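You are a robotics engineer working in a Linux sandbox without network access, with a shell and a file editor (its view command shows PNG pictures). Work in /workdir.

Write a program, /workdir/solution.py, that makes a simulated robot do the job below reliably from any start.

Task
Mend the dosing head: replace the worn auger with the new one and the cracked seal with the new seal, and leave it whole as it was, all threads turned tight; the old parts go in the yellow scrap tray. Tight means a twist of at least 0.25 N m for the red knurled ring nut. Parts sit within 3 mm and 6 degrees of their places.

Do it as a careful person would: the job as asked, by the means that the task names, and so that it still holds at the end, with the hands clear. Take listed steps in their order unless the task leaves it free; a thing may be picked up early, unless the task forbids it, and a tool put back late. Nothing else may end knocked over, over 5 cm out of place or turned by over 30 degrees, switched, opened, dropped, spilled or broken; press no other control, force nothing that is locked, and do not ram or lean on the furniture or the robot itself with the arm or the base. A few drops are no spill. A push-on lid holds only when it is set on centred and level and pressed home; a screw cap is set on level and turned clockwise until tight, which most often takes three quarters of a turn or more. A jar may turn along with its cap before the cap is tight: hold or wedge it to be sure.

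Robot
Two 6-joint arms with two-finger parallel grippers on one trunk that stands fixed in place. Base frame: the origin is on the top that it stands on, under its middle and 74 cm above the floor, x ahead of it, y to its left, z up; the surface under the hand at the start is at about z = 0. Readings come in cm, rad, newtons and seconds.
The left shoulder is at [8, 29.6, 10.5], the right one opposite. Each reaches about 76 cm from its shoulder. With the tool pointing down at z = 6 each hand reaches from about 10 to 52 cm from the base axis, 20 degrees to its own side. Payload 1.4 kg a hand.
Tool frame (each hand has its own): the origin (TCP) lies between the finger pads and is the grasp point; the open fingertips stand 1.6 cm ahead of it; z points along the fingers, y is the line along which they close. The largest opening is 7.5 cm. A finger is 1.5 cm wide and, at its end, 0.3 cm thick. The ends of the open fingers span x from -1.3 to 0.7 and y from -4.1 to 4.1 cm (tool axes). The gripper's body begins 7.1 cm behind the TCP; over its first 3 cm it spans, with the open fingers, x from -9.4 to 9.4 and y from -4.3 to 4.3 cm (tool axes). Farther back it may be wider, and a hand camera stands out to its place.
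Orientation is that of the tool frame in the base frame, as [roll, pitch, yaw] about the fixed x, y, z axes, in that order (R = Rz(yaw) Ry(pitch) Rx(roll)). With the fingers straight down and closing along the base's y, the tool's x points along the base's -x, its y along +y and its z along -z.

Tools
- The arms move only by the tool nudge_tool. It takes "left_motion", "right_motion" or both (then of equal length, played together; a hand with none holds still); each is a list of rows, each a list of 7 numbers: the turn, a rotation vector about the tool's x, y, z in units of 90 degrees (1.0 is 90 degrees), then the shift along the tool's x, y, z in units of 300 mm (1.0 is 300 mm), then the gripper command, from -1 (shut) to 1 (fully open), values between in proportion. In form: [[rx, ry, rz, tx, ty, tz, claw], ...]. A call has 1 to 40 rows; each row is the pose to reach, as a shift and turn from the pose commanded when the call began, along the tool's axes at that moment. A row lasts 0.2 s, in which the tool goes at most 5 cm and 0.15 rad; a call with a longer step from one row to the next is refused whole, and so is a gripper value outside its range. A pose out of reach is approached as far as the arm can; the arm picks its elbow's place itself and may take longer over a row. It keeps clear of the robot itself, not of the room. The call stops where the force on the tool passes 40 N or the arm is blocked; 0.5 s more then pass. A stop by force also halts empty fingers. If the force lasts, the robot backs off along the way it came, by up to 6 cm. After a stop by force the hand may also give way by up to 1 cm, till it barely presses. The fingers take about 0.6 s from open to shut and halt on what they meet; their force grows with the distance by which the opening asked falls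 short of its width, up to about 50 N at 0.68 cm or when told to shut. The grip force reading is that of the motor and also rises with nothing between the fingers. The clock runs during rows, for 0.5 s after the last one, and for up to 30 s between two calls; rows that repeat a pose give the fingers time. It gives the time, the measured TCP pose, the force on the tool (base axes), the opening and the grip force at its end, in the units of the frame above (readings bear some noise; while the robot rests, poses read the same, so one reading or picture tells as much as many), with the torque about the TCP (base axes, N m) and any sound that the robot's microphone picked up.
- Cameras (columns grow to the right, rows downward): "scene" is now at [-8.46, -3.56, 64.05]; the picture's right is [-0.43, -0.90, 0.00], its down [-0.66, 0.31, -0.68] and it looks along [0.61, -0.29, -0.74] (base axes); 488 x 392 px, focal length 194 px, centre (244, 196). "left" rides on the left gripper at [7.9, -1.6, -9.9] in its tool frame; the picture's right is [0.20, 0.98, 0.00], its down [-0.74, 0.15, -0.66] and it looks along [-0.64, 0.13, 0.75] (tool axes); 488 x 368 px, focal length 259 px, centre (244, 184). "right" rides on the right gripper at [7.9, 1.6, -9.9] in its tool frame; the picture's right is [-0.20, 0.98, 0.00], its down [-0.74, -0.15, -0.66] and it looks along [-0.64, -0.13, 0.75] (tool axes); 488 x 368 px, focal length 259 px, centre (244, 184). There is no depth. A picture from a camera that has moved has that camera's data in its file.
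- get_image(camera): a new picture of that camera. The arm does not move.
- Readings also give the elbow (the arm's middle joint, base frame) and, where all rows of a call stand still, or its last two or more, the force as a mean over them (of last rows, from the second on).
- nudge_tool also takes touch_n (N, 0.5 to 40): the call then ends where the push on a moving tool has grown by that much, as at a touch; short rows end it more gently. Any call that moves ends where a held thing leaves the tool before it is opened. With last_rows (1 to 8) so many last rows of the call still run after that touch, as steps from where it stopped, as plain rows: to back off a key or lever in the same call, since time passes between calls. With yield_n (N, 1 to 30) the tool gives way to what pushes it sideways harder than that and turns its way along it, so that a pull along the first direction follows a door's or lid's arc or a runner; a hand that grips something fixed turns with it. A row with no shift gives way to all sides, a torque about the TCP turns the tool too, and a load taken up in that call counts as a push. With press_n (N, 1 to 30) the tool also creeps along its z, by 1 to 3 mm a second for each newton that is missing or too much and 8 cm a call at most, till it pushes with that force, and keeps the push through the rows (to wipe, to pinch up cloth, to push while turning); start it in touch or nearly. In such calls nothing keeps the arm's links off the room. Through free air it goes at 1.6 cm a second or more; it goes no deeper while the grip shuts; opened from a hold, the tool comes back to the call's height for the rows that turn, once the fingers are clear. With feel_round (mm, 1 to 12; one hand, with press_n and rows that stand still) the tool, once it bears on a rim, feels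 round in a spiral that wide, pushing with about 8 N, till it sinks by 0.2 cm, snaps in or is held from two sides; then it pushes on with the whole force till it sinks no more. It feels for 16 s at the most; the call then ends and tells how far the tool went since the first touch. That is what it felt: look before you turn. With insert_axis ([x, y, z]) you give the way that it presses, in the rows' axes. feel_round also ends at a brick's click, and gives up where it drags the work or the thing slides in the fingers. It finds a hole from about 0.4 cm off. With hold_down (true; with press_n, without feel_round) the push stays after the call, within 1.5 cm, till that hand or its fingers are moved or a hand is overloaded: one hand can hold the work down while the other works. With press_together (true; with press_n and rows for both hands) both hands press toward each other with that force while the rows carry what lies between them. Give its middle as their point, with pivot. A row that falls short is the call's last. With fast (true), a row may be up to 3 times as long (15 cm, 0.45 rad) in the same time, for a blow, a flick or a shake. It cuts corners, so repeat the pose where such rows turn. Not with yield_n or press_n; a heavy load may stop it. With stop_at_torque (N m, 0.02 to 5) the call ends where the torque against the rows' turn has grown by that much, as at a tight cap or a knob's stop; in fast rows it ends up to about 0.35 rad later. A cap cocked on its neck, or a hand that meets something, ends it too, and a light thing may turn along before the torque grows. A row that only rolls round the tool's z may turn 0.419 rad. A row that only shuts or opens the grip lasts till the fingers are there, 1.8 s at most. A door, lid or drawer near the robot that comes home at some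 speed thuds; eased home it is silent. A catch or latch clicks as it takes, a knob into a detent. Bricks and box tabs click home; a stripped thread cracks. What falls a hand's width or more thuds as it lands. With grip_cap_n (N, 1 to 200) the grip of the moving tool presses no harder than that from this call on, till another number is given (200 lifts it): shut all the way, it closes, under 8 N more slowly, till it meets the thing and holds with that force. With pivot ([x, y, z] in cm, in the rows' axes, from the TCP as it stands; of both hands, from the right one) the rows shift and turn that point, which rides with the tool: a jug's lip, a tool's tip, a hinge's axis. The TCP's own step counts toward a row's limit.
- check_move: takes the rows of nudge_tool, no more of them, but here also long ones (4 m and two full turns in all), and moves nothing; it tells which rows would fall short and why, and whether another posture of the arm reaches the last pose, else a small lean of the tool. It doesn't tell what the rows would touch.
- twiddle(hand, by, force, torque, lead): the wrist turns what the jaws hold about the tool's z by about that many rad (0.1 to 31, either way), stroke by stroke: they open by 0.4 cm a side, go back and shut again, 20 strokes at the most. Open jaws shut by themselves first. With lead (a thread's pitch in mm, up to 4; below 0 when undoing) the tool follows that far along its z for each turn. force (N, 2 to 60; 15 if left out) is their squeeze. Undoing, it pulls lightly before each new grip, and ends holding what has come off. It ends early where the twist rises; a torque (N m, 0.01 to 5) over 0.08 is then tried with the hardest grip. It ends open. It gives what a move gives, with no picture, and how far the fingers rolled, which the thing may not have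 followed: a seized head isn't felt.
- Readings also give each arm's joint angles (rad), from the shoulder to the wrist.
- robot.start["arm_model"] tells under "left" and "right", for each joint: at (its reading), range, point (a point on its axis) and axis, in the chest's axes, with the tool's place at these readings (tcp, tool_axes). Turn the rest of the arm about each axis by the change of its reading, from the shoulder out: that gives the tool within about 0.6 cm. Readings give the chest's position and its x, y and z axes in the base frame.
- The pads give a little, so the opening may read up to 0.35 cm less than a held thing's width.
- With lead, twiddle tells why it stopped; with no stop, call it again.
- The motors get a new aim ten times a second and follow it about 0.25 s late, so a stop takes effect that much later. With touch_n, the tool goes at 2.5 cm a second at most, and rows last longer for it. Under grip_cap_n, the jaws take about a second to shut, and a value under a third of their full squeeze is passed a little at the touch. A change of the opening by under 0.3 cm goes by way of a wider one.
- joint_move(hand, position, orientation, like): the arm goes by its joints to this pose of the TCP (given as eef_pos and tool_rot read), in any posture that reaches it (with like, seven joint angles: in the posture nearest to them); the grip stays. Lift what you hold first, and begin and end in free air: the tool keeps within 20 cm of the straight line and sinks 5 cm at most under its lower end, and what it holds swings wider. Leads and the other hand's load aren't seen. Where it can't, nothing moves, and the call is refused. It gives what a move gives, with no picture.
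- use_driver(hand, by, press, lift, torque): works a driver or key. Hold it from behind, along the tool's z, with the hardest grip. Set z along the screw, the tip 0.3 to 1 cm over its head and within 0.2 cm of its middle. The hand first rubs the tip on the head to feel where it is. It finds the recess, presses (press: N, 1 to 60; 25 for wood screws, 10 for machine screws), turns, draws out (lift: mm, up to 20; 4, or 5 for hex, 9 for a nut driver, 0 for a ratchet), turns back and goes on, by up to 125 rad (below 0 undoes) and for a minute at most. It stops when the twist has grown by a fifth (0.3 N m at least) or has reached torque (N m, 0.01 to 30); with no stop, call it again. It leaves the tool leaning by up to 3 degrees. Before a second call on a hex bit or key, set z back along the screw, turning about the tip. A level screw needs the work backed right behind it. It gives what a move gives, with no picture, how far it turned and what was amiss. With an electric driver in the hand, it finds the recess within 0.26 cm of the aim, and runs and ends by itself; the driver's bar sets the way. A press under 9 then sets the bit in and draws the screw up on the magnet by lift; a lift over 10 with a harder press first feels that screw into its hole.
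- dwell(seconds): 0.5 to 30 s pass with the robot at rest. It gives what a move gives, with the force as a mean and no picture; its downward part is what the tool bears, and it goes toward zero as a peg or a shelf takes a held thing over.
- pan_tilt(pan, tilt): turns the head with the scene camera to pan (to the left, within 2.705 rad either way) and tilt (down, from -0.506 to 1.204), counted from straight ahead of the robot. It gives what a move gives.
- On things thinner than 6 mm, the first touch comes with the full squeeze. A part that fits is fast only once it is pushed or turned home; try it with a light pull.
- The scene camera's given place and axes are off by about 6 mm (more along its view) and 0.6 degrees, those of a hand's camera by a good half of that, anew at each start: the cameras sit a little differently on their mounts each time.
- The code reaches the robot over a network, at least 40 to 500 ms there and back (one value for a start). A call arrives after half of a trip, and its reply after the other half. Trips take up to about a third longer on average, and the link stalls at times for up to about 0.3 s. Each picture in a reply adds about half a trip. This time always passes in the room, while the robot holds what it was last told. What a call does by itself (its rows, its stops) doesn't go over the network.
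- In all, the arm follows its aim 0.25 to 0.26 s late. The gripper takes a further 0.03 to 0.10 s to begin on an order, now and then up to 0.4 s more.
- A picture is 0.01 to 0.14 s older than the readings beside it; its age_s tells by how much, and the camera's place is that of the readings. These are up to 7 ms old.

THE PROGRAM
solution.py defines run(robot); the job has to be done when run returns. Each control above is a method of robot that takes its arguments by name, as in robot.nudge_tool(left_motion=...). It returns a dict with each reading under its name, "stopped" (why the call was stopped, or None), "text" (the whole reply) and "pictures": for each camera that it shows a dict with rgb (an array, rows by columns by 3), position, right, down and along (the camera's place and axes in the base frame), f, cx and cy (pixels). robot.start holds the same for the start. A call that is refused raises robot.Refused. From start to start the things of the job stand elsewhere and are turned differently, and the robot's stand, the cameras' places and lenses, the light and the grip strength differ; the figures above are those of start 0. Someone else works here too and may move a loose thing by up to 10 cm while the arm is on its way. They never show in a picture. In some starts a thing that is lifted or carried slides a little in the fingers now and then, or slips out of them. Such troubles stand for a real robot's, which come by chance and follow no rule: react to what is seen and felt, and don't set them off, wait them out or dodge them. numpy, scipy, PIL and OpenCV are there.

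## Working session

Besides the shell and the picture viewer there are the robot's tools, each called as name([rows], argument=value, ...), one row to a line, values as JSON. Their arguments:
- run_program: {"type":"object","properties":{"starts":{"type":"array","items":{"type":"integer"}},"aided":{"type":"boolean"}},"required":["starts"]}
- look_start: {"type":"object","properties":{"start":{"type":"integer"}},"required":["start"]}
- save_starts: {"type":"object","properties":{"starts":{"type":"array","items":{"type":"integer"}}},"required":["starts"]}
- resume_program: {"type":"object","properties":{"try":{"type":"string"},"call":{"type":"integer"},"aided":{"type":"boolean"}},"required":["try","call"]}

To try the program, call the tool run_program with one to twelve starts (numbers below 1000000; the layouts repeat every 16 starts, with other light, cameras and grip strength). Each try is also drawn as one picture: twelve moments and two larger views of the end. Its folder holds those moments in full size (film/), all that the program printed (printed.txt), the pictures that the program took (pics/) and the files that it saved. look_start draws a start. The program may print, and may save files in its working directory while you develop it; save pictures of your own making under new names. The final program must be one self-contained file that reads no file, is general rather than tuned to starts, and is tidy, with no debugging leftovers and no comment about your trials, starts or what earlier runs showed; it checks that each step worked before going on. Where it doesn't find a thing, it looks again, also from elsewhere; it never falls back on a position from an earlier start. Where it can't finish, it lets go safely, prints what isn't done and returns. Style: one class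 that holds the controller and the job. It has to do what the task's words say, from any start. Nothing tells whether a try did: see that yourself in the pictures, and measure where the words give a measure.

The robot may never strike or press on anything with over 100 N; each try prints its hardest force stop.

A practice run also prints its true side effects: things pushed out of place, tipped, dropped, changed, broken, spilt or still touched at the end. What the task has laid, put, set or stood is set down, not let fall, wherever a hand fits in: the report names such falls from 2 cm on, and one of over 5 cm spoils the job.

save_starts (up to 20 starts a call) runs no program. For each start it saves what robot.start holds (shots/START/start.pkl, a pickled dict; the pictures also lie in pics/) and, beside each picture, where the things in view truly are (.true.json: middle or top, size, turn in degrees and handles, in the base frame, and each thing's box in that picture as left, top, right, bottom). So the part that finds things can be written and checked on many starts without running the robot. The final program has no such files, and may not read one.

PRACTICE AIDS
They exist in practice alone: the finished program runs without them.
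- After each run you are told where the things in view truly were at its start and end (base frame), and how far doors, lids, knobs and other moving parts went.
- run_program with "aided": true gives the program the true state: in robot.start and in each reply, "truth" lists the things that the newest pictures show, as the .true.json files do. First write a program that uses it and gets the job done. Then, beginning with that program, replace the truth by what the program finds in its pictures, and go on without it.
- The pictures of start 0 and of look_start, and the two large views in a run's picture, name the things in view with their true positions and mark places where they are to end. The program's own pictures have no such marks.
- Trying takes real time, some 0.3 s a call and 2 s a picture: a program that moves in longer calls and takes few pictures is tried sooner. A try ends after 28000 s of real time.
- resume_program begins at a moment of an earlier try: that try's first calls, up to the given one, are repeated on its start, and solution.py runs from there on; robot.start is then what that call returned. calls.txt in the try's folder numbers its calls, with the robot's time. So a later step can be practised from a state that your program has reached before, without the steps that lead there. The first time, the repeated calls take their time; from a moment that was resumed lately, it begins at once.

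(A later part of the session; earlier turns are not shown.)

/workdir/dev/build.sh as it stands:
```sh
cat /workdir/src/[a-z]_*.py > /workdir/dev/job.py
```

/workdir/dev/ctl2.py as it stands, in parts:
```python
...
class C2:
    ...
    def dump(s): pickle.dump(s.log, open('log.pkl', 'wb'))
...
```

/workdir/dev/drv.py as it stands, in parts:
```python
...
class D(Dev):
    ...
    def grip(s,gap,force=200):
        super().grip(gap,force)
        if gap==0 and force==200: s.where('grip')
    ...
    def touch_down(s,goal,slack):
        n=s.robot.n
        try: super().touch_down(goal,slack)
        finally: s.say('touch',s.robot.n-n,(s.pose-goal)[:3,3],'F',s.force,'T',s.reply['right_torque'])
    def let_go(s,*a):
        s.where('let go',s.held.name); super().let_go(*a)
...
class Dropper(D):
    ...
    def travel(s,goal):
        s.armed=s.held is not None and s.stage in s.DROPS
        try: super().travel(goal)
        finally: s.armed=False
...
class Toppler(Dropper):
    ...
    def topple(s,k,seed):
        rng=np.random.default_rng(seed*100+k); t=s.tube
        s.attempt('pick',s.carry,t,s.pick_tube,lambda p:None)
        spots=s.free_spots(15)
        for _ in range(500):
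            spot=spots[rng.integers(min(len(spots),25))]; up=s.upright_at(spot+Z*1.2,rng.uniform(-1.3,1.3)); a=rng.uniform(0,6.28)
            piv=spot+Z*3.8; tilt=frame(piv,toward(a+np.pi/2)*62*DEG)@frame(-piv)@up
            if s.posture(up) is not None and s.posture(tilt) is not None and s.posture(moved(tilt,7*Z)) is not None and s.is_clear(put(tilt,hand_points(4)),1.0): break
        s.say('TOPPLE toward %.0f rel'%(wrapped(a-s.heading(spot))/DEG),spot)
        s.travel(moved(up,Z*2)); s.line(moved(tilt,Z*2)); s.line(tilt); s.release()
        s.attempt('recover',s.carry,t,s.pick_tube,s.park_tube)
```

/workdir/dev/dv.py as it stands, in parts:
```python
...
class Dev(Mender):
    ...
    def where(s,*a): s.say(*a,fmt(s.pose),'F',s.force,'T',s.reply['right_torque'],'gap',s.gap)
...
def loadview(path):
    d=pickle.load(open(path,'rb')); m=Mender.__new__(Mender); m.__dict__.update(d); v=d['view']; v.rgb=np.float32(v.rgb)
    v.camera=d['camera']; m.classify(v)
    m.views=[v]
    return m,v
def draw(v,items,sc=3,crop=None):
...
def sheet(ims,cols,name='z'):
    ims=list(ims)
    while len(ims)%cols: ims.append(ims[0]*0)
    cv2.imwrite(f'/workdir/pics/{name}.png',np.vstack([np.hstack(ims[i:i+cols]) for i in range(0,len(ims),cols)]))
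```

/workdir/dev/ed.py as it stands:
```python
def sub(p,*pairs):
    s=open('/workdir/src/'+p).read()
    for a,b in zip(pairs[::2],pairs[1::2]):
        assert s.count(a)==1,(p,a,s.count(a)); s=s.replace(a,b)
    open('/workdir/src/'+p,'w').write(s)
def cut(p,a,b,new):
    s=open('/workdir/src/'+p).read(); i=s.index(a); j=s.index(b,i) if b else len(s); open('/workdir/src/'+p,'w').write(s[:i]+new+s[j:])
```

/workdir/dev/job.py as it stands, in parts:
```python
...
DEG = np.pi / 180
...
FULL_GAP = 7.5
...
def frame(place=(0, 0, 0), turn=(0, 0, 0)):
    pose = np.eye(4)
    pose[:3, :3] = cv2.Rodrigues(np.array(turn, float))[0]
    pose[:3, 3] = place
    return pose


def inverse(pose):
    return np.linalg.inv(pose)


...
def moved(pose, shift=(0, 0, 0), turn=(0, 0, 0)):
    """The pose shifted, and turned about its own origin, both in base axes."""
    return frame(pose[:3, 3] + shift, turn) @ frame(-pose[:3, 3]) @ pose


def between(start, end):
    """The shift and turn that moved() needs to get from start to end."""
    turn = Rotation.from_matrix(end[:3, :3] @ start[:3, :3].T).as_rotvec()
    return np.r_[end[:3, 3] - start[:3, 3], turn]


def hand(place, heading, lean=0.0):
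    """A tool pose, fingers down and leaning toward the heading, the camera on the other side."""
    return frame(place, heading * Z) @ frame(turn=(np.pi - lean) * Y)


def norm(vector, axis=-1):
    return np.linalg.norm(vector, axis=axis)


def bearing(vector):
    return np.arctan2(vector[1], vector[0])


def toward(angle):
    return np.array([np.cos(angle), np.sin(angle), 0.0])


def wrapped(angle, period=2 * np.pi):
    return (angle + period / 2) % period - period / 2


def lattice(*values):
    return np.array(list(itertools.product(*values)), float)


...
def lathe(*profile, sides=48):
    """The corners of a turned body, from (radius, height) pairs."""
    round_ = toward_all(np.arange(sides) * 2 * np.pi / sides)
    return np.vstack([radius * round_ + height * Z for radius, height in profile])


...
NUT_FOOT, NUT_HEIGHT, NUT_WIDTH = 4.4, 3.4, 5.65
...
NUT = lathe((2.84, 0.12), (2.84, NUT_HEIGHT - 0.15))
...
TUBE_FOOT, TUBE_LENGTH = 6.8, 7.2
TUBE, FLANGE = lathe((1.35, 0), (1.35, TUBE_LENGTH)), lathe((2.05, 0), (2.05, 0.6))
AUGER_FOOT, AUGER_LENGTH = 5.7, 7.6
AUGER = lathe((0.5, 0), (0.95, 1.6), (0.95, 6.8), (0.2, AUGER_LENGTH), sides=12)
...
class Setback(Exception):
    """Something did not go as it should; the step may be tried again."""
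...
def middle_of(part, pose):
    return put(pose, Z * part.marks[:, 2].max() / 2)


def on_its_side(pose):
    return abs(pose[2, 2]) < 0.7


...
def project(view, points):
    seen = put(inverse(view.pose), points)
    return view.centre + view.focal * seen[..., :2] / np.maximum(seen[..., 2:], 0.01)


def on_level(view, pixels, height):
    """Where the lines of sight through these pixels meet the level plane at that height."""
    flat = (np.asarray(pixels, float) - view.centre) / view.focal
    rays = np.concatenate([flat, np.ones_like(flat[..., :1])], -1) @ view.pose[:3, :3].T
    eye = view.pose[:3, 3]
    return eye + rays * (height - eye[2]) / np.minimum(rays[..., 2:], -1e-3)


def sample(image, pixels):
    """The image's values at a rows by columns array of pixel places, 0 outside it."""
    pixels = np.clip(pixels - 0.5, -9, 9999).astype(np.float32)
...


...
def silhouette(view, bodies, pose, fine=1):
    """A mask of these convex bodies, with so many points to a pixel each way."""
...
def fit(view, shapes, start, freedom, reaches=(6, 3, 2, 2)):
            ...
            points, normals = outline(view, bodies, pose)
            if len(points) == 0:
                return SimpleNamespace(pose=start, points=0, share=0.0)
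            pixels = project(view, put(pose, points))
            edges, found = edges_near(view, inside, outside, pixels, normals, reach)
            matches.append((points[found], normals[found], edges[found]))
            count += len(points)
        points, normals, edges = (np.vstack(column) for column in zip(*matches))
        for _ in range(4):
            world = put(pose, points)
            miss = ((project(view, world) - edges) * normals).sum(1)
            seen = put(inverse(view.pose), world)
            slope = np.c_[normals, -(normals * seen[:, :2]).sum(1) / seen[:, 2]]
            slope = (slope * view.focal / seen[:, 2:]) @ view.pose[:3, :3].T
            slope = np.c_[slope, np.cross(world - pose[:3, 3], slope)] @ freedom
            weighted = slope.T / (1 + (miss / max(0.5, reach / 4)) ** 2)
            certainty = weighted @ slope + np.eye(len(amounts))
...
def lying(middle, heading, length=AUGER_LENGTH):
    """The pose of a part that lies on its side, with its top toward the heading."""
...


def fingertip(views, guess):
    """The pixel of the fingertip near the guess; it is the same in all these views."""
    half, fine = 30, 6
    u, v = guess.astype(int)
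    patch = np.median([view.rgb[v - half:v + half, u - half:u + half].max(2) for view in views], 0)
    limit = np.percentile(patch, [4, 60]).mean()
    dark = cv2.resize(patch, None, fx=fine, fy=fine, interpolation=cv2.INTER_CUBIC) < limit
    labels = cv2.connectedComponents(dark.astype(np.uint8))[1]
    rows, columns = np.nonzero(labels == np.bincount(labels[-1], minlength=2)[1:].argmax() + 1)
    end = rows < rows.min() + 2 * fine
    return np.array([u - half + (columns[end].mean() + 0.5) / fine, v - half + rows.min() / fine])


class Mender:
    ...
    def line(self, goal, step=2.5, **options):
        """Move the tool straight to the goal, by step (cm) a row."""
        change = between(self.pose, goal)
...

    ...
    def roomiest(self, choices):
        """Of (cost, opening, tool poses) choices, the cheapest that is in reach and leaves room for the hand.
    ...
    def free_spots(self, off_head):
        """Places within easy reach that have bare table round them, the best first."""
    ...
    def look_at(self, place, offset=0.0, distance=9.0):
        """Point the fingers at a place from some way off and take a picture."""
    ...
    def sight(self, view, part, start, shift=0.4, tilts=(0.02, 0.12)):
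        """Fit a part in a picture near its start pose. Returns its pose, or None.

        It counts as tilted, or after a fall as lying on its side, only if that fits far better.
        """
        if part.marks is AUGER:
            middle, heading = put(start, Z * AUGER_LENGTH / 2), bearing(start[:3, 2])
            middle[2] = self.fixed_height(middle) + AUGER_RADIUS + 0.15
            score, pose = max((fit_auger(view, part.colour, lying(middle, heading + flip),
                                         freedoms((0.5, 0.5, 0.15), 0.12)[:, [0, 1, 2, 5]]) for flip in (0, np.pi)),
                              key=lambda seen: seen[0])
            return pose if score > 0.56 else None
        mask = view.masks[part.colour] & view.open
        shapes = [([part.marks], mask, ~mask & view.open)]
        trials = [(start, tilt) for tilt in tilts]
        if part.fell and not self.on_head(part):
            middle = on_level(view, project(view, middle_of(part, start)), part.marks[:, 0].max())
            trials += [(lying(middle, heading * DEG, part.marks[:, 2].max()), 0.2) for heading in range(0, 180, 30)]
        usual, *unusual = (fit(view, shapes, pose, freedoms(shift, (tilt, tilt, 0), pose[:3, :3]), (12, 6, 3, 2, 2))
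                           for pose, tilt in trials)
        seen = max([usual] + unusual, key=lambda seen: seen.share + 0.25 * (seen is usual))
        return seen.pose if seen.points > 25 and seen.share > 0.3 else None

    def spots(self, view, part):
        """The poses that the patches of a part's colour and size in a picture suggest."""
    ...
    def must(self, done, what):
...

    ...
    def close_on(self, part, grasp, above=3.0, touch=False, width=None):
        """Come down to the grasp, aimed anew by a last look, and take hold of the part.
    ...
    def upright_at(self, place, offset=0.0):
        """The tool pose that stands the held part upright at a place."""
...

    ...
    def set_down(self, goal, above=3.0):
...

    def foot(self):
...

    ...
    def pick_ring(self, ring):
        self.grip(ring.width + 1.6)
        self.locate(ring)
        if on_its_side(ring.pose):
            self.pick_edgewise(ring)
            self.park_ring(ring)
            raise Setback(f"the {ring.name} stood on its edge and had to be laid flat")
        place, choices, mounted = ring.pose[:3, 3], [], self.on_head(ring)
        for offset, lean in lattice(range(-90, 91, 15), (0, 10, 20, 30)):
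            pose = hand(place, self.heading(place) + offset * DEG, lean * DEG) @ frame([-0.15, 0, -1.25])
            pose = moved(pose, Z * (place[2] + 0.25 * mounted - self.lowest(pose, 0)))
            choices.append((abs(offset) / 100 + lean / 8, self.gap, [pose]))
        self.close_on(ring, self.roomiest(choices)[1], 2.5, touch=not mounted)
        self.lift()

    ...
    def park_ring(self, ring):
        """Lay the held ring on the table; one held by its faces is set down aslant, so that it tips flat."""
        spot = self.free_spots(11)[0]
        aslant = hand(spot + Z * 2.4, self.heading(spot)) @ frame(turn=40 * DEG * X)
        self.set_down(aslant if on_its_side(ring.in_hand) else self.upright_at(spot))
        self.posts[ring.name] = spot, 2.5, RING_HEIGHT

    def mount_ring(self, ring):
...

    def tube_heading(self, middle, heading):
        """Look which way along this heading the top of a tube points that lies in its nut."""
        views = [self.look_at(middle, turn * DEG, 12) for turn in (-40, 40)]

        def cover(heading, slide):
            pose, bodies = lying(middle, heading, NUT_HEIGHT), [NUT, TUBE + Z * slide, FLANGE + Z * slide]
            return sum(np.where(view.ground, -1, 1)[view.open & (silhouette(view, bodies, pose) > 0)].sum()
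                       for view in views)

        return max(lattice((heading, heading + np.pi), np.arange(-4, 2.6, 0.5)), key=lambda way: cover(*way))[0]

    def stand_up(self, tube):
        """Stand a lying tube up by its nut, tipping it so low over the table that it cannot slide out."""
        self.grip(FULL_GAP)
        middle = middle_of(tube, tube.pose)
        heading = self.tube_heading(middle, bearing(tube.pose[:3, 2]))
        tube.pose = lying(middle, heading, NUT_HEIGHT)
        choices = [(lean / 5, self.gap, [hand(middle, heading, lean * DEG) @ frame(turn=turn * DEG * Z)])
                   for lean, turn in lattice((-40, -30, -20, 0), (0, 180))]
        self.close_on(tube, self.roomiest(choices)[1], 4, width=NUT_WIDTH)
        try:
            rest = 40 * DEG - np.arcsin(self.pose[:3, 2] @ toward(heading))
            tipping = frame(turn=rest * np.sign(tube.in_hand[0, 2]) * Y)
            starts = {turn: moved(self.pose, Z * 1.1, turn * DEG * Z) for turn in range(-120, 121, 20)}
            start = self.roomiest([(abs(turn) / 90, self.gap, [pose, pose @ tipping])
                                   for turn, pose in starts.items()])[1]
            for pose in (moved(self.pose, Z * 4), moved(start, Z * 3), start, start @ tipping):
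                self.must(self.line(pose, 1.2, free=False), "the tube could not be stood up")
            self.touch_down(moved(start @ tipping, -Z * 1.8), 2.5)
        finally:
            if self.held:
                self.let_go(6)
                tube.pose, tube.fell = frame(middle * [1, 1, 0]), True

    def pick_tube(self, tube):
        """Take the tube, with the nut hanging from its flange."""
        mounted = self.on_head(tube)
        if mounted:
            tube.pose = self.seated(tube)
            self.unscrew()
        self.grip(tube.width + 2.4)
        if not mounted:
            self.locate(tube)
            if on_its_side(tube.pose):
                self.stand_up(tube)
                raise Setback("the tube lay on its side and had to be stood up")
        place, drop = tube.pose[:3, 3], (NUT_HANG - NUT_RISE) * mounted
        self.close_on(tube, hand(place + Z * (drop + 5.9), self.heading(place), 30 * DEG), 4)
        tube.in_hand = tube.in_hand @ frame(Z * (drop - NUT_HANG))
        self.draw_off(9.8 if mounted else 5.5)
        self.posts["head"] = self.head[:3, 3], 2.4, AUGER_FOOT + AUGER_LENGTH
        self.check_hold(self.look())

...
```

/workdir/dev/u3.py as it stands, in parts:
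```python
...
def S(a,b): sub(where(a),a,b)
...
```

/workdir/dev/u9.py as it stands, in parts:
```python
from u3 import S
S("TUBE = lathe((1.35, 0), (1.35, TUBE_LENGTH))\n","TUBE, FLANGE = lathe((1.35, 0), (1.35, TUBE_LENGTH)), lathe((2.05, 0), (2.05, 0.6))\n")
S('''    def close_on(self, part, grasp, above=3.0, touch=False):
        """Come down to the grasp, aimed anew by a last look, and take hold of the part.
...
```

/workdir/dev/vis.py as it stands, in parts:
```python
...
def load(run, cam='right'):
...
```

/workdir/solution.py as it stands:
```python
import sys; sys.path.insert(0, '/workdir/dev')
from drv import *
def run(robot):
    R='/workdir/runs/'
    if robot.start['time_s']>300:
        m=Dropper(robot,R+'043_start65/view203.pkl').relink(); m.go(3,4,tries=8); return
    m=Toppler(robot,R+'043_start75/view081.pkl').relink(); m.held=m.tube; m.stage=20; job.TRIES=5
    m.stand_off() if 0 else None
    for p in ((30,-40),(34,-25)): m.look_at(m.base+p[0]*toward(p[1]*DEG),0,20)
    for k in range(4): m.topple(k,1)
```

View /workdir/pics/z.png

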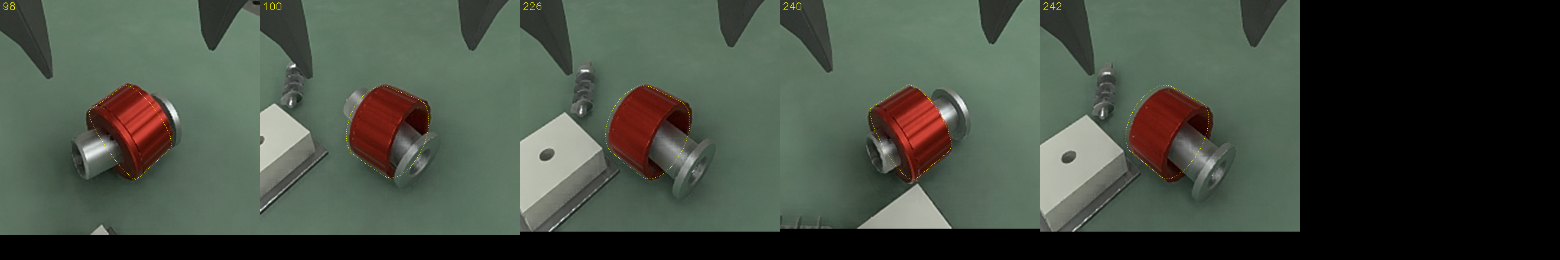

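```bash
cd /workdir/dev; cat > u12.py <<'E'
from dv import *
cases=[]
for run,top,lo in (('046_start75',0.93,90),('043_start75',0.48,86),('043_start74',2.88,385)):
    for f in sorted(glob.glob(f'../runs/{run}/view*.pkl')):
        n=int(f[-7:-4])
        if n<lo or (run!='046_start75' and n>lo+75): continue
        m,v=loadview(f)
        if v.camera!='right': continue
        part=m.tube; part.marks=NUT; part.fell=True; part.pose=None
        sp=m.spots(v,part)
        p=sp and m.sight(v,part,sp[0],(0.6,0.6,0.2))
        if p is None or isinstance(p,list) or not on_its_side(p): continue
        v.masks={k:v.masks[k] for k in('table','steel','reddish')}
        cases.append((run,n,v,middle_of(part,p),bearing(p[:3,2]),top))
pickle.dump(cases,open('u12.pkl','wb')); print(len(cases))
E
python u12.py; cat > u13.py <<'E'
from dv import *
cases=pickle.load(open('u12.pkl','rb'))
def margin(v,middle,heading,top,mode):
    if mode&1:
        solid=~v.ground|(v.light>np.median(v.light[v.ground])+0.15)
    else: solid=~v.ground
    W=np.where(solid,1,-1)*v.open
    if mode&4: W=W*(silhouette(v,[NUT],lying(middle,heading,3.4))==0)
    def cover(h,slide,tilt):
        pose=lying(middle,h,3.4)@frame(Z*3.2,Y*tilt)@frame(Z*(slide-3.2))
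        return W[(silhouette(v,[TUBE,FLANGE],pose)>0)|(silhouette(v,[NUT],lying(middle,heading,3.4))>0)].sum()
    s=[max(cover(h,sl,t) for sl in np.arange(-4,2.6,0.5) for t in ((-0.14,0,0.14) if mode&2 else (0,))) for h in (heading,heading+np.pi)]
    sc=(v.focal/norm(v.pose[:3,3]-middle))**2
    return (s[0]-s[1])/sc*np.sign(np.cos(heading-top))
for run,n,v,mid,h,top in cases:
    print(run[-7:],n,'%.0f'%(wrapped(bearing(mid-v.pose[:3,3])-top)/DEG),*['%5.1f'%margin(v,mid,h,top,k) for k in (0,1,2,3)],end=' | ' if n%2 else '\n')
E
python u13.py
```

```text
64
start75 93 -78   1.7   1.7   2.2   2.2 | start75 95 -88   0.6   0.6   0.5   0.5 | start75 98 -125   0.8   0.8   1.8   1.8
start75 100 -45   1.2   1.2   0.5   0.5
start75 105 -51   1.4   1.4   1.3   1.3 | start75 108 -126   0.3   0.3   1.3   1.3
start75 110 -45   1.2   1.2   0.6   0.6
start75 112 173   0.9   0.9   0.5   0.5
start75 123 -122   0.6   0.6   1.7   1.7 | start75 126 -124   0.9   0.9   2.1   2.1
start75 128 -45   0.8   0.8   0.2   0.2
start75 130 175   0.2   0.2   0.2   0.2
start75 139 -88   2.0   2.0   1.8   1.8 | start75 143 -124   1.3   1.3   2.2   2.2 | start75 145 -45   0.7   0.7   0.1   0.1 | start75 151 -50   1.3   1.3   1.1   1.1 | start75 154 -125   1.1   1.1   2.3   2.3
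start75 156 -46   0.8   0.8   0.3   0.3
start75 158 171   0.5   0.5   0.4   0.4
start75 168 -87   1.8   1.8   1.8   1.8
start75 171 -124   1.3   1.3   2.2   2.2 | start75 173 -45   0.7   0.7   0.2   0.2 | start75 178 -50   1.3   1.3   0.8   0.8
start75 181 -124   1.1   1.1   2.3   2.3 | start75 183 -45   0.6   0.6   0.0   0.0 | start75 185 171   0.9   0.9   1.1   1.1 | start75 194 -122   0.7   0.7   1.9   1.9
start75 197 -124   1.1   1.1   2.1   2.1 | start75 199 -46   0.5   0.5   0.1   0.1 | start75 201 176   0.1   0.1   0.1   0.1 | start75 219 -69   0.5   0.5   0.3   0.3 | start75 221 -86  -0.4  -0.4  -0.8  -0.8 | start75 224 -121   0.3   0.3   0.0   0.0
start75 226 -41  -1.8  -1.8  -0.8  -0.8
start75 228 62  -0.8  -0.8  -0.8  -0.8
start75 237 -47  -0.5  -0.5   0.4   0.4 | start75 240 -120   0.3   0.3  -0.5  -0.5
start75 242 -41  -2.1  -2.1  -1.2  -1.2
start75 244 -5  -0.5  -0.2  -0.6  -0.4
start75 90 -2   2.4   2.4   2.3   2.3
start75 94 -35   2.6   2.6   2.3   2.3
start75 100 -88  -0.3  -0.3  -0.4  -0.4
start75 113 -48   1.4   1.4   1.5   1.5 | start75 118 -54   3.1   3.1   2.4   2.4
start75 120 -85   0.9   0.9   0.7   0.7
start75 122 -108   0.2   0.2   0.3   0.3
start75 124 -35   2.9   2.9   2.6   2.6
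start75 130 -88  -0.4  -0.3  -0.4  -0.4
start75 143 -48   1.2   1.2   1.4   1.4 | start75 148 -30   1.4   1.4   1.3   1.3
start75 150 -48   1.8   1.8   1.2   1.2
start75 152 -35   2.8   2.8   2.4   2.4
start75 158 -88  -0.8  -0.8  -0.6  -0.6
start74 387 -77  -1.0  -1.0   0.2   0.2 | start74 389 -137   4.9   4.9   5.4   5.4 | start74 391 -89   0.1   0.1  -0.4  -0.4 | start74 399 124   2.5   2.5   0.7   0.7 | start74 412 177   0.1   0.1  -0.2  -0.2
start74 417 82   0.4   0.4   0.4   0.4 | start74 419 159   2.0   2.0   1.5   1.5 | start74 427 124   2.4   2.4   0.8   0.8 | start74 440 177   0.0   0.0  -0.2  -0.2
start74 447 -169   4.1   4.1   3.5   3.5 | start74 455 124   1.9   1.9   0.2   0.2 | 
```

```bash
cd /workdir/dev; python - <<'E'
from u3 import *
S('''            middle = on_level(view, project(view, middle_of(part, start)), part.marks[:, 0].max())
            trials += [(lying(middle, heading * DEG, part.marks[:, 2].max()), 0.2) for heading in range(0, 180, 30)]
''','''            pixel, (radius, _, height) = project(view, middle_of(part, start)), part.marks.max(0)
            trials.append((frame(on_level(view, pixel, height / 2) * [1, 1, 0]), tilts[0]))
            trials += [(lying(on_level(view, pixel, radius), turn * DEG, height), 0.2) for turn in range(0, 180, 30)]
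''')
S('''        self.set_down(aslant if on_its_side(ring.in_hand) else self.upright_at(spot))
''','''        self.set_down(aslant if on_its_side(ring.in_hand) else self.upright_at(spot))
        ring.pose = frame(spot)
''')
cut(where('def stand_up'),'    def stand_up(','    def pick_tube(','''    def stand_up(self, tube):
        """Stand a lying tube up by its nut, tipping it so low over the table that it cannot slide out.

        If the hand cannot lean far enough back to begin with, the tube is only laid where it can.
        """
        self.grip(FULL_GAP)
        middle = middle_of(tube, tube.pose)
        heading = self.tube_heading(middle, bearing(tube.pose[:3, 2]))
        tube.pose = lying(middle, heading, NUT_HEIGHT)
        choices = [(abs(lean) / 20 + 5 * (lean > -40), self.gap,
                    [hand(middle, heading, lean * DEG) @ frame(turn=turn * DEG * Z)])
                   for lean, turn in lattice(range(-40, 41, 10), (0, 180))]
        self.close_on(tube, self.roomiest(choices)[1], width=NUT_WIDTH)
        try:
            tipping = frame(turn=80 * DEG * Y * np.sign(tube.in_hand[0, 2]) * (tube.in_hand[2, 2] < -0.55))
            starts = [lying(spot + Z * 4, self.heading(spot) + turn * DEG, NUT_HEIGHT) @ inverse(tube.in_hand)
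                      for spot in self.free_spots(14)[:20] for turn in (-90, 90)]
            start = self.roomiest([(norm(between(self.pose, pose)[3:]), self.gap, [pose, pose @ tipping])
                                   for pose in starts])[1]
            self.travel(start)
            self.must(self.line(start @ tipping, 1.2, free=False), "the tube could not be stood up")
            self.touch_down(moved(start @ tipping, -Z * 1.5), 2.5)
        finally:
            if self.held:
                self.let_go(6)
                tube.pose, tube.fell = frame(self.pose[:3, 3] * [1, 1, 0]), True

''')
S('raise Setback("the tube lay on its side and had to be stood up")','raise Setback("the tube lay on its side")')
S('stood on its edge and had to be laid flat")','stood on its edge")')
E
sh build.sh; awk 'length>120' job.py; sed -i 's/m.topple(k,1)/m.topple(k,2)/; s/range(4)/range(5)/' ../solution.py; sed -i "s/        s.attempt('pick',s.carry,t,s.pick_tube,lambda p:None)/        if not s.attempt('pick',s.carry,t,s.pick_tube,lambda p:None): return/" drv.py
```

```text
(no output)
```

resume_program(try="043_start75", call=81, aided=true)

```text
start 75: the program ran to its end; ended at 1376 s after 659 calls; force stops 0; side effects: dh tube on the floor; dh nut on the floor; picture: runs/047_start75/film.png
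truly, at the start (base frame, cm): new seal middle [46.7, -17.3, 0.4], turned -174.0 degrees; dosing tube middle [33.6, -20.2, 10.4], turned -45.0 degrees; new auger middle [54.6, -37.5, 1.0], turned -75.0 degrees; red knurled ring nut middle [33.6, -20.2, 6.1], turned -45.0 degrees; worn auger middle [33.6, -20.2, 9.5], turned -45.0 degrees; yellow scrap tray top [18.7, -4.6, 0.4], turned -45.0 degrees; nail brush middle [38.9, 29.0, 1.7], turned -53.0 degrees; auger holder middle [45.8, -38.1, 1.3], turned -37.0 degrees; torch middle [26.2, 38.9, 2.2], turned -31.0 degrees; leaflet middle [61.6, -4.6, 13.3], turned -40.0 degrees; yellow scrap tray middle [18.7, -4.6, 1.8], turned -45.0 degrees
truly, at the end (base frame, cm): new seal middle [46.7, -17.3, 0.4], turned -174.0 degrees; brass backing ring middle [33.6, -20.2, 6.4], turned -44.0 degrees; worn auger middle [33.6, -20.2, 9.5], turned -45.0 degrees; cracked seal middle [33.6, -20.2, 5.6], turned -44.0 degrees; yellow scrap tray top [18.7, -4.6, 0.4], turned -45.0 degrees; nail brush middle [38.9, 29.0, 1.7], turned -53.0 degrees; torch middle [26.2, 38.9, 2.2], turned -31.0 degrees; auger holder middle [45.8, -38.1, 1.3], turned -37.0 degrees; yellow scrap tray middle [18.7, -4.6, 1.8], turned -45.0 degrees; leaflet middle [61.6, -4.6, 13.3], turned -40.0 degrees
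Trying to recover: the tube was not found
Trying to recover: the tube was not found
Trying to recover: the tube was not found
Trying to recover: the tube was not found
Trying to recover: the tube was not found
Trying to pick: the tube was not found
Trying to pick: the tube was not found
Trying to pick: the tube was not found
Trying to pick: the tube was not found
Trying to pick: the tube was not found
Trying to pick: the tube was not found
Trying to pick: the tube was not found
Trying to pick: the tube was not found
Trying to pick: the tube was not found
Trying to pick: the tube was not found
Trying to pick: the tube was not found
Trying to pick: the tube was not found
Trying to pick: the tube was not found
Trying to pick: the tube was not found
Trying to pick: the tube was not found
Trying to pick: the tube was not found
Trying to pick: the tube was not found
Trying to pick: the tube was not found
Trying to pick: the tube was not found
Trying to pick: the tube was not found
```

```bash
cd /workdir/dev; grep -v -E "locate|SAVED|hold " ../runs/047_start75/dev.txt | cut -c1-130 | head -70
```

```text
85 141s TOPPLE toward -108 rel [ 31.99 -56.99   0.  ]
90 155s SOUND heard thud
```

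```bash
cd /workdir/dev; sed -i 's/        spots=s.free_spots(15)$/        spots=s.free_spots(13); spots=spots[(spots[:,1]>-42)\&(spots[:,1]<-28)]/' drv.py; sed -i "s/        if not s.attempt('pick',s.carry,t,s.pick_tube,lambda p:None): return/        if not s.attempt('pick',s.carry,t,s.pick_tube,lambda p:None): return False/; s/        s.attempt('recover',s.carry,t,s.pick_tube,s.park_tube)/        return s.attempt('recover',s.carry,t,s.pick_tube,s.park_tube)/" drv.py; sed -i 's/    for k in range(5): m.topple(k,2)/    all(m.topple(k,3) for k in range(5))/; s/TRIES=5/TRIES=4/' ../solution.py
```

```text
(no output)
```

resume_program(try="043_start75", call=81, aided=true)

```text
start 75: the program ran to its end; ended at 548 s after 205 calls; force stops 0; side effects: none; picture: runs/048_start75/film.png
truly, at the start (base frame, cm): new seal middle [46.7, -17.3, 0.4], turned -174.0 degrees; dosing tube middle [33.6, -20.2, 10.4], turned -45.0 degrees; new auger middle [54.6, -37.5, 1.0], turned -75.0 degrees; red knurled ring nut middle [33.6, -20.2, 6.1], turned -45.0 degrees; worn auger middle [33.6, -20.2, 9.5], turned -45.0 degrees; yellow scrap tray top [18.7, -4.6, 0.4], turned -45.0 degrees; nail brush middle [38.9, 29.0, 1.7], turned -53.0 degrees; auger holder middle [45.8, -38.1, 1.3], turned -37.0 degrees; torch middle [26.2, 38.9, 2.2], turned -31.0 degrees; leaflet middle [61.6, -4.6, 13.3], turned -40.0 degrees; yellow scrap tray middle [18.7, -4.6, 1.8], turned -45.0 degrees
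truly, at the end (base frame, cm): new seal middle [46.7, -17.3, 0.4], turned -174.0 degrees; brass backing ring middle [33.6, -20.2, 6.4], turned -44.0 degrees; dosing tube middle [35.7, -39.7, 3.6], turned 78.0 degrees; new auger middle [54.9, -38.4, 1.0], turned -75.0 degrees; red knurled ring nut middle [29.4, -44.3, 1.7], turned -118.0 degrees; worn auger middle [33.6, -20.2, 9.5], turned -45.0 degrees; yellow scrap tray top [18.7, -4.6, 0.4], turned -45.0 degrees; nail brush middle [38.9, 29.0, 1.7], turned -53.0 degrees; auger holder middle [45.8, -38.2, 1.3], turned -36.0 degrees; torch middle [26.2, 38.9, 2.2], turned -31.0 degrees; yellow scrap tray middle [18.7, -4.6, 1.8], turned -45.0 degrees; leaflet middle [61.6, -4.6, 13.3], turned -40.0 degrees
Trying to recover: the tube has slipped out of the fingers
Trying to recover: the tube lay on its side
Trying to recover: the tube lay on its side
Trying to recover: the tube lay on its side
Trying to recover: the tube lay on its side
Trying to recover: the fingers did not get hold of the tube
Trying to recover: the fingers did not get hold of the tube
```

```bash
cd /workdir/dev; grep -v -E "locate|SAVED|hold " ../runs/048_start75/dev.txt | cut -c1-130 | head -70
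```

```text
85 141s TOPPLE toward -91 rel [ 46.99 -28.49   0.  ]
95 162s     T dosing tube [53.2, -33.4, 2.2] 174.0 104
95 162s found [ 53.15 -29.89   3.25]
100 172s tube_heading [ 53.15 -29.89   3.25] 1.46 -> 1.46
100 172s roomiest -> (7.51, <53.15 -29.89 3.25|z 0.02 0.17 -0.98|x@83>)
105 186s grip <53.37 -29.36 3.61|z 0.02 0.17 -0.99|x@83> F [-0.21 -0.58  2.74] T [-0.07, 0.01, 0.0] gap 5.66
105 186s roomiest -> (5.66, <46.99 -28.38 4.05|z -0.01 0.07 -1.00|x@92>)
107 190s SETBACK Setback the tube has slipped out of the fingers ['pick_tube', 'stand_up', 'travel', 'travel', 'track', 'track', '
112 201s     T dosing tube [49.3, -33.0, 2.2] 171.0 102
112 201s found [ 48.09 -28.81   3.37]
117 212s tube_heading [ 48.09 -28.81   3.37] 1.65 -> 4.79
117 212s roomiest -> (7.49, <48.09 -28.81 3.37|z -0.05 0.64 -0.77|x@-86>)
121 220s grip <48.42 -29.20 3.24|z -0.04 0.65 -0.76|x@-85> F [ 0.99 -0.41  3.37] T [-0.1, 0.06, 0.01] gap 5.66
121 220s roomiest -> (5.66, <46.99 -27.02 4.04|z -0.04 0.63 -0.78|x@-85>)
126 232s touch 3 [ 0.22 -0.07  0.27] F [-1.3  1.3  4.5] T [-0.08, 0.06, -0.04]
126 232s let go tube <47.21 -27.10 2.81|z 0.07 -0.66 -0.75|x@-87> F [-1.3  1.3  4.5] T [-0.08, 0.06, -0.04] gap 5.66
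129 237s SETBACK Setback the tube lay on its side ['pick_tube']
134 248s     T dosing tube [47.9, -26.7, 3.6] -124.0 0
134 248s found [ 46.89 -26.75   1.94]
139 258s grip <46.78 -26.57 6.03|z 0.50 0.04 -0.87|x@-176> F [-0.49 -0.7   3.82] T [-0.09, 0.14, 0.03] gap 2.68
147 272s touch 3 [ 0.32 -0.11  0.3 ] F [-1.6  0.7  5.7] T [0.01, 0.23, -0.04]
147 272s let go tube <47.13 -27.14 6.05|z 0.51 0.04 -0.86|x@-176> F [-1.6  0.7  5.7] T [0.01, 0.23, -0.04] gap 2.68
153 280s     T dosing tube [48.3, -27.0, 3.6] -123.0 0
153 280s found [ 47.2  -26.85   1.81]
157 286s grip <47.34 -26.70 6.06|z 0.50 0.04 -0.86|x@-176> F [-0.63 -0.47  2.08] T [0.08, 0.06, 0.03] gap 2.66
160 290s TOPPLE toward -129 rel [ 36.49 -41.99   0.  ]
170 315s     T dosing tube [35.3, -48.4, 2.2] 171.0 105
170 315s found [ 37.59 -47.27   3.64]
175 325s tube_heading [ 37.59 -47.27   3.64] 0.36 -> 3.50
175 325s roomiest -> (7.45, <37.59 -47.27 3.64|z 0.60 0.23 -0.77|x@-159>)
180 335s grip <37.96 -47.59 3.12|z 0.61 0.23 -0.76|x@-160> F [-1.75 -0.09  3.04] T [0.03, 0.03, 0.02] gap 5.64
180 335s roomiest -> (5.64, <37.98 -54.00 3.92|z 0.37 0.50 -0.78|x@-127>)
183 345s touch 1 [ 0.15 -0.01  0.97] F [0.3 0.2 2.3] T [0.04, 0.02, -0.07]
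183 345s let go tube <38.14 -54.01 3.39|z -0.39 -0.52 -0.76|x@-127> F [0.3 0.2 2.3] T [0.04, 0.02, -0.07] gap 5.64
186 350s SETBACK Setback the tube lay on its side ['pick_tube']
191 359s     T dosing tube [39.2, -53.4, 3.6] 65.0 0
191 359s found [ 38.07 -53.56   2.12]
196 368s grip <38.33 -53.27 6.31|z 0.40 -0.30 -0.87|x@144> F [-0.62 -0.22  1.72] T [0.0, 0.07, 0.03] gap 2.67
204 384s touch 3 [ 0.15 -0.08  0.28] F [-0.9 -0.3  6. ] T [0.02, 0.26, 0.05]
204 384s let go tube <47.28 -27.01 6.18|z 0.50 0.03 -0.87|x@-176> F [-0.9 -0.3  6. ] T [0.02, 0.26, 0.05] gap 2.67
210 391s     T dosing tube [48.2, -27.3, 3.6] 105.0 0
210 391s found [ 47.07 -27.49   1.85]
216 402s grip <47.15 -27.28 6.20|z 0.50 0.03 -0.86|x@-177> F [-0.17 -0.32  2.28] T [-0.08, 0.06, 0.07] gap 2.68
219 406s TOPPLE toward -128 rel [ 43.99 -29.99   0.  ]
227 426s     T dosing tube [43.2, -31.4, 2.6] 128.0 81
227 426s found [ 42.24 -31.07   3.05]
232 436s tube_heading [ 42.24 -31.07   3.05] 1.04 -> 1.04
232 436s roomiest -> (7.48, <42.24 -31.07 3.05|z 0.00 0.00 -1.00|x@59>)
237 451s grip <42.56 -30.85 3.17|z -0.00 0.00 -1.00|x@59> F [-0.77 -0.77  3.15] T [0.03, 0.02, 0.01] gap 5.66
237 451s roomiest -> (5.66, <30.46 -45.04 4.00|z -0.01 -0.01 -1.00|x@59>)
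240 458s touch 1 [-0.13 -0.1   0.76] F [-0.7 -0.2  5.4] T [0.01, 0.06, -0.03]
240 458s let go tube <30.33 -45.14 3.25|z -0.01 -0.01 -1.00|x@59> F [-0.7 -0.2  5.4] T [0.01, 0.06, -0.03] gap 5.66
243 462s SETBACK Setback the tube lay on its side ['pick_tube']
248 473s     T dosing tube [31.1, -44.6, 2.5] 145.0 83
248 473s found [ 30.01 -45.04   3.49]
253 484s tube_heading [ 30.01 -45.04   3.49] 1.06 -> 4.20
253 484s roomiest -> (7.47, <30.01 -45.04 3.49|z 0.32 0.56 -0.77|x@61>)
258 497s grip <30.21 -45.00 4.41|z 0.32 0.56 -0.77|x@60> F [-0.62 -0.23  2.55] T [-0.07, 0.03, 0.04] gap 5.66
258 497s roomiest -> (5.66, <28.99 -41.98 4.09|z 0.30 0.57 -0.76|x@62>)
262 508s touch 2 [ 0.33 -0.88  0.54] F [-2.9 -2.1  8.8] T [0.29, -0.53, -0.02]
262 508s let go tube <29.32 -42.87 3.13|z -0.27 -0.61 -0.74|x@60> F [-2.9 -2.1  8.8] T [0.29, -0.53, -0.02] gap 5.66
265 513s SETBACK Setback the tube lay on its side ['pick_tube']
270 521s     T dosing tube [35.7, -39.7, 3.6] 78.0 0
270 521s found [ 28.35 -44.11   2.  ]
275 531s grip <28.26 -44.24 6.06|z 0.42 -0.27 -0.87|x@148> F [-0.6  -0.62  1.41] T [0.03, 0.03, 0.07] gap 0.01
280 538s     T dosing tube [35.7, -39.7, 3.6] 78.0 0
280 538s found [ 28.17 -44.17   2.02]
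284 545s grip <28.32 -44.29 6.14|z 0.43 -0.27 -0.87|x@147> F [0.29 0.81 1.29] T [0.02, 0.01, -0.07] gap 0.0
```

```bash
cd /workdir/dev; cat > u11.py <<'E'
from dv import *
ims=[];ms=[]
for n in (98,100,115,117,173,175,230,232,251,253):
    m,v=loadview(f'../runs/048_start75/view{n:03d}.pkl'); p=m.tube.pose
    ims.append(cv2.resize(draw(v,[([NUT],p,(0,255,255))],sc=2,crop=(middle_of(m.tube,p),100)),(300,300)))
    v.rgb=np.dstack([v.masks['reddish']*255.,v.ground*155.,v.masks['steel']*255.]); ms.append(cv2.resize(draw(v,[],sc=2,crop=(middle_of(m.tube,p),100)),(300,300)))
sheet(ims[:5]+ms[:5]+ims[5:]+ms[5:],5)
E
python u11.py
```

```text
(no output)
```

View /workdir/pics/z.png

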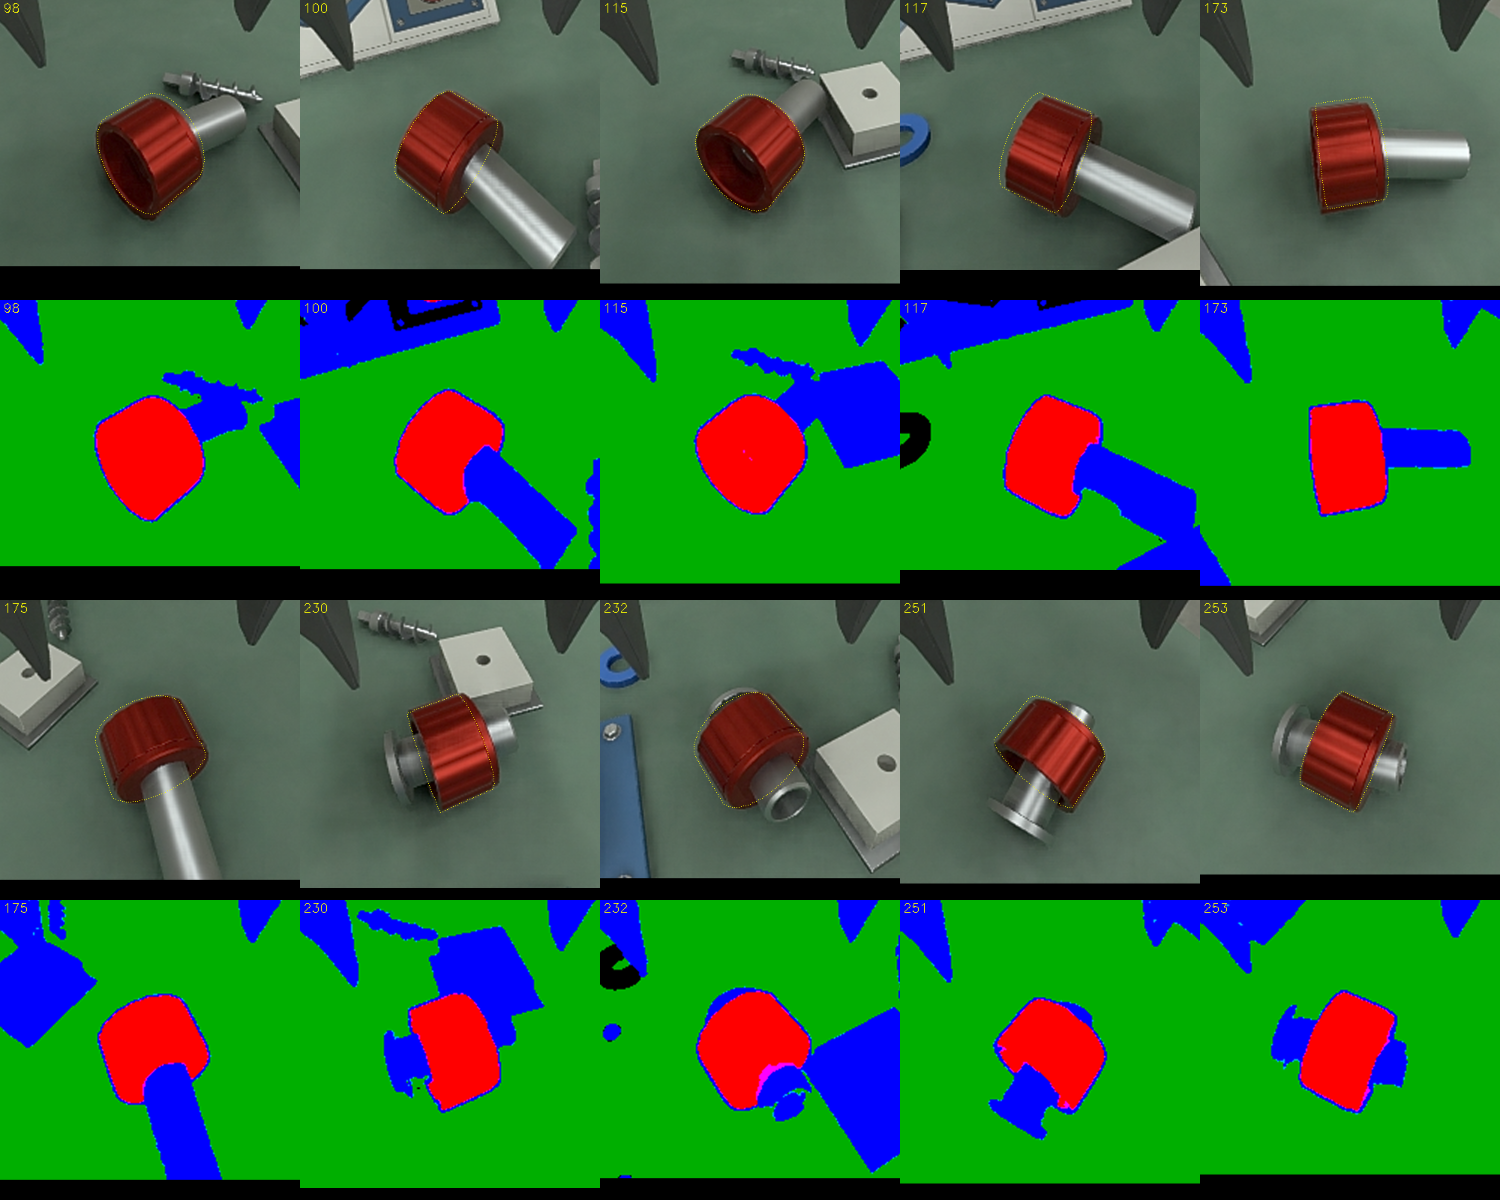

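```bash
cd /workdir/dev; cat > u12.py <<'E'
from dv import *
cases=[]
for run,top,lo,hi in (('046_start75',0.93,90,250),('043_start75',0.48,86,160),('043_start74',2.88,385,460),('048_start75',4.7,90,120),('048_start75',3.5,165,178),('048_start75',4.2,222,256)):
    for f in sorted(glob.glob(f'../runs/{run}/view*.pkl')):
        n=int(f[-7:-4])
        if not lo<=n<=hi: continue
        m,v=loadview(f)
        if v.camera!='right': continue
        part=m.tube; part.marks=NUT; part.fell=True; part.pose=None
        sp=m.spots(v,part)
        p=sp and m.sight(v,part,sp[0],(0.6,0.6,0.2))
        if p is None or isinstance(p,list) or not on_its_side(p): continue
        v.masks={k:v.masks[k] for k in('table','steel','reddish')}
        cases.append((run,n,v,middle_of(part,p),bearing(p[:3,2]),top))
pickle.dump(cases,open('u12.pkl','wb')); print(len(cases))
E
python u12.py; cat > u13.py <<'E'
from dv import *
cases=pickle.load(open('u12.pkl','rb'))
def width(v,middle,axis):
    across=np.cross(axis,middle-v.pose[:3,3]); across/=norm(across)
    s,t=np.meshgrid(np.arange(1.7,6,0.1),np.arange(-3,3.01,0.1),indexing='ij')
    px=project(v,middle+s[...,None]*axis+t[...,None]*across)
    g,r=sample(v.ground,px),sample(v.masks['reddish'],px)
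    ok=(g[:,0]>0.5)&(g[:,-1]>0.5)&(cv2.dilate(r.max(1)[:,None],np.ones((3,1)))[:,0]<0.5)
    w=(1-g).sum(1)*0.1
    return w[ok].max() if ok.any() else 0
for run,n,v,mid,h,top in cases:
    a=wrapped(bearing(mid-v.pose[:3,3])-top)/DEG
    if abs(abs(a)-90)>40: continue
    ax=toward(h)*np.sign(np.cos(h-top))
    print(run[:3],n,'%4.0f'%a,'d%.0f'%norm(mid-v.pose[:3,3]),'top %.1f foot %.1f'%(width(v,mid,ax),width(v,mid,-ax)))
E
python u13.py | paste - - 
```

```text
85
046 93  -78 d23 top 2.8 foot 3.0	046 95  -88 d21 top 2.8 foot 3.3
046 98 -125 d24 top 2.5 foot 3.0	046 105  -51 d22 top 2.9 foot 3.1
046 108 -126 d24 top 2.4 foot 2.8	046 123 -122 d21 top 2.5 foot 3.3
046 126 -124 d24 top 2.4 foot 3.2	046 139  -88 d21 top 2.8 foot 3.3
046 143 -124 d23 top 2.3 foot 3.1	046 154 -125 d24 top 2.3 foot 3.2
046 168  -87 d21 top 2.8 foot 3.2	046 171 -124 d24 top 2.5 foot 3.1
046 178  -50 d22 top 2.8 foot 2.9	046 181 -124 d24 top 2.3 foot 3.2
046 194 -122 d21 top 2.5 foot 3.3	046 197 -124 d24 top 2.4 foot 3.2
046 219  -69 d21 top 0.0 foot 3.3	046 221  -86 d21 top 2.9 foot 3.5
046 224 -121 d23 top 0.0 foot 3.2	046 228   62 d18 top 0.0 foot 3.2
046 240 -120 d24 top 0.0 foot 3.2	043 100  -88 d32 top 3.1 foot 3.3
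043 118  -54 d20 top 2.9 foot 3.3	043 120  -85 d20 top 2.9 foot 3.2
043 122 -108 d20 top 2.9 foot 3.3	043 130  -88 d32 top 3.1 foot 3.2
043 158  -88 d33 top 3.1 foot 3.2	043 387  -77 d20 top 0.0 foot 0.0
043 391  -89 d20 top 0.0 foot 0.0	043 399  124 d27 top 3.5 foot 0.0
043 417   82 d20 top 0.0 foot 0.0	043 427  124 d27 top 3.0 foot 0.0
043 455  124 d27 top 3.2 foot 0.0	048 93   79 d24 top 4.4 foot 1.9
048 95   83 d20 top 4.0 foot 0.0	048 100  124 d24 top 3.1 foot 0.0
048 112  115 d20 top 2.7 foot 1.9	048 117  124 d25 top 2.9 foot 0.0
048 168  106 d23 top 2.9 foot 0.0	048 170  118 d20 top 2.9 foot 1.5
048 173   83 d24 top 2.3 foot 0.0	048 227  100 d20 top 0.0 foot 3.1
048 230   67 d24 top 0.0 foot 3.6	048 248  108 d20 top 2.5 foot 3.1
048 253  116 d24 top 3.4 foot 3.2	048 255 -109 d16 top 2.1 foot 3.1
```

```bash
cd /workdir/dev; python - <<'E'
from u3 import *
cut(where('def tube_heading'),'    def tube_heading(','    def stand_up(','''    def tube_heading(self, middle, heading):
        """Look which way along this heading the top of a tube points that lies in its nut."""
        view = self.look_at(middle, wrapped(heading + np.pi / 2 - self.heading(middle), np.pi) * 0.8)
        return min(heading, heading + np.pi, key=lambda way: flange_width(view, middle, toward(way)))

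''')
S('def fingertip(views, guess):','''def flange_width(view, middle, axis):
    """The greatest width of what sticks out of a lying nut along this axis; -1 if it is too long for the foot."""
    across = np.cross(axis, middle - view.pose[:3, 3])
    grid = np.dstack(np.meshgrid(np.arange(-3, 3.01, 0.1), np.arange(1.7, 6.6, 0.1)))
    pixels = project(view, middle + grid @ [across / norm(across), axis])
    solid = sample(~view.ground, pixels)
    widths = solid.sum(1) * 0.1
    free = (solid[:, [0, -1]].max(1) < 0.5) & (cv2.dilate(sample(view.masks["reddish"], pixels), None).max(1) < 0.5)
    return -1 if widths.min() > 1.5 else (widths * free).max()


def fingertip(views, guess):''')
S("TUBE, FLANGE = lathe((1.35, 0), (1.35, TUBE_LENGTH)), lathe((2.05, 0), (2.05, 0.6))\n","TUBE = lathe((1.35, 0), (1.35, TUBE_LENGTH))\n")
S('''        middle = middle_of(tube, tube.pose)
        heading = self.tube_heading(middle, bearing(tube.pose[:3, 2]))
        tube.pose = lying(middle, heading, NUT_HEIGHT)
''','''        middle = middle_of(tube, tube.pose)
        heading = self.tube_heading(middle, bearing(tube.pose[:3, 2]))
        tube.pose = lying(middle, heading, NUT_HEIGHT)
        middle[2] = NUT_WIDTH / 2
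''')
E
sh build.sh; awk 'length>120' job.py; cat > u13.py <<'E'
from dv import *
cases=pickle.load(open('u12.pkl','rb')); k=0;bad=[]
for run,n,v,mid,h,top in cases:
    a=wrapped(bearing(mid-v.pose[:3,3])-top)/DEG
    if abs(abs(a)-90)>40 or norm(project(v,mid)-v.centre)>130: continue
    ax=toward(h)*np.sign(np.cos(h-top)); t,f=flange_width(v,mid,ax),flange_width(v,mid,-ax); k+=1
    if t>=f: bad.append((run[:3],n,round(a),round(t,1),round(f,1)))
print(k,bad)
E
python u13.py;  sed -i 's/m.topple(k,3)/m.topple(k,4)/' ../solution.py
```

```text
40 [('048', 253, 116, np.float32(3.4), np.float32(3.2))]
```

resume_program(try="043_start75", call=81, aided=true)

```text
start 75: the program ran to its end; ended at 516 s after 193 calls; force stops 0; side effects: dh auger old is still touched; picture: runs/049_start75/film.png
truly, at the start (base frame, cm): new seal middle [46.7, -17.3, 0.4], turned -174.0 degrees; dosing tube middle [33.6, -20.2, 10.4], turned -45.0 degrees; new auger middle [54.6, -37.5, 1.0], turned -75.0 degrees; red knurled ring nut middle [33.6, -20.2, 6.1], turned -45.0 degrees; worn auger middle [33.6, -20.2, 9.5], turned -45.0 degrees; yellow scrap tray top [18.7, -4.6, 0.4], turned -45.0 degrees; nail brush middle [38.9, 29.0, 1.7], turned -53.0 degrees; auger holder middle [45.8, -38.1, 1.3], turned -37.0 degrees; torch middle [26.2, 38.9, 2.2], turned -31.0 degrees; leaflet middle [61.6, -4.6, 13.3], turned -40.0 degrees; yellow scrap tray middle [18.7, -4.6, 1.8], turned -45.0 degrees
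truly, at the end (base frame, cm): new seal middle [46.7, -17.3, 0.4], turned -174.0 degrees; brass backing ring middle [33.6, -20.1, 6.4], turned -44.0 degrees; dosing tube middle [33.0, -29.7, 2.5], turned -173.0 degrees; new auger middle [54.6, -37.5, 1.0], turned -75.0 degrees; red knurled ring nut middle [32.1, -33.7, 2.8], turned 168.0 degrees; worn auger middle [33.6, -19.9, 9.6], turned -45.0 degrees; yellow scrap tray top [18.7, -4.6, 0.4], turned -45.0 degrees; nail brush middle [38.9, 29.0, 1.7], turned -53.0 degrees; auger holder middle [45.8, -38.1, 1.3], turned -37.0 degrees; torch middle [26.2, 38.9, 2.2], turned -31.0 degrees; yellow scrap tray middle [18.7, -4.6, 1.8], turned -45.0 degrees; leaflet middle [61.6, -4.6, 13.3], turned -40.0 degrees
Trying to recover: the tube lay on its side
Trying to recover: the tube lay on its side
Trying to recover: the tube lay on its side
Trying to recover: the tube could not be stood up (the hand fell short)
Trying to recover: the hand met something on its way down (the hand fell short)
Trying to recover: the hand met something on its way down (the hand fell short)
Trying to recover: the hand met something on its way down (the hand fell short)
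```

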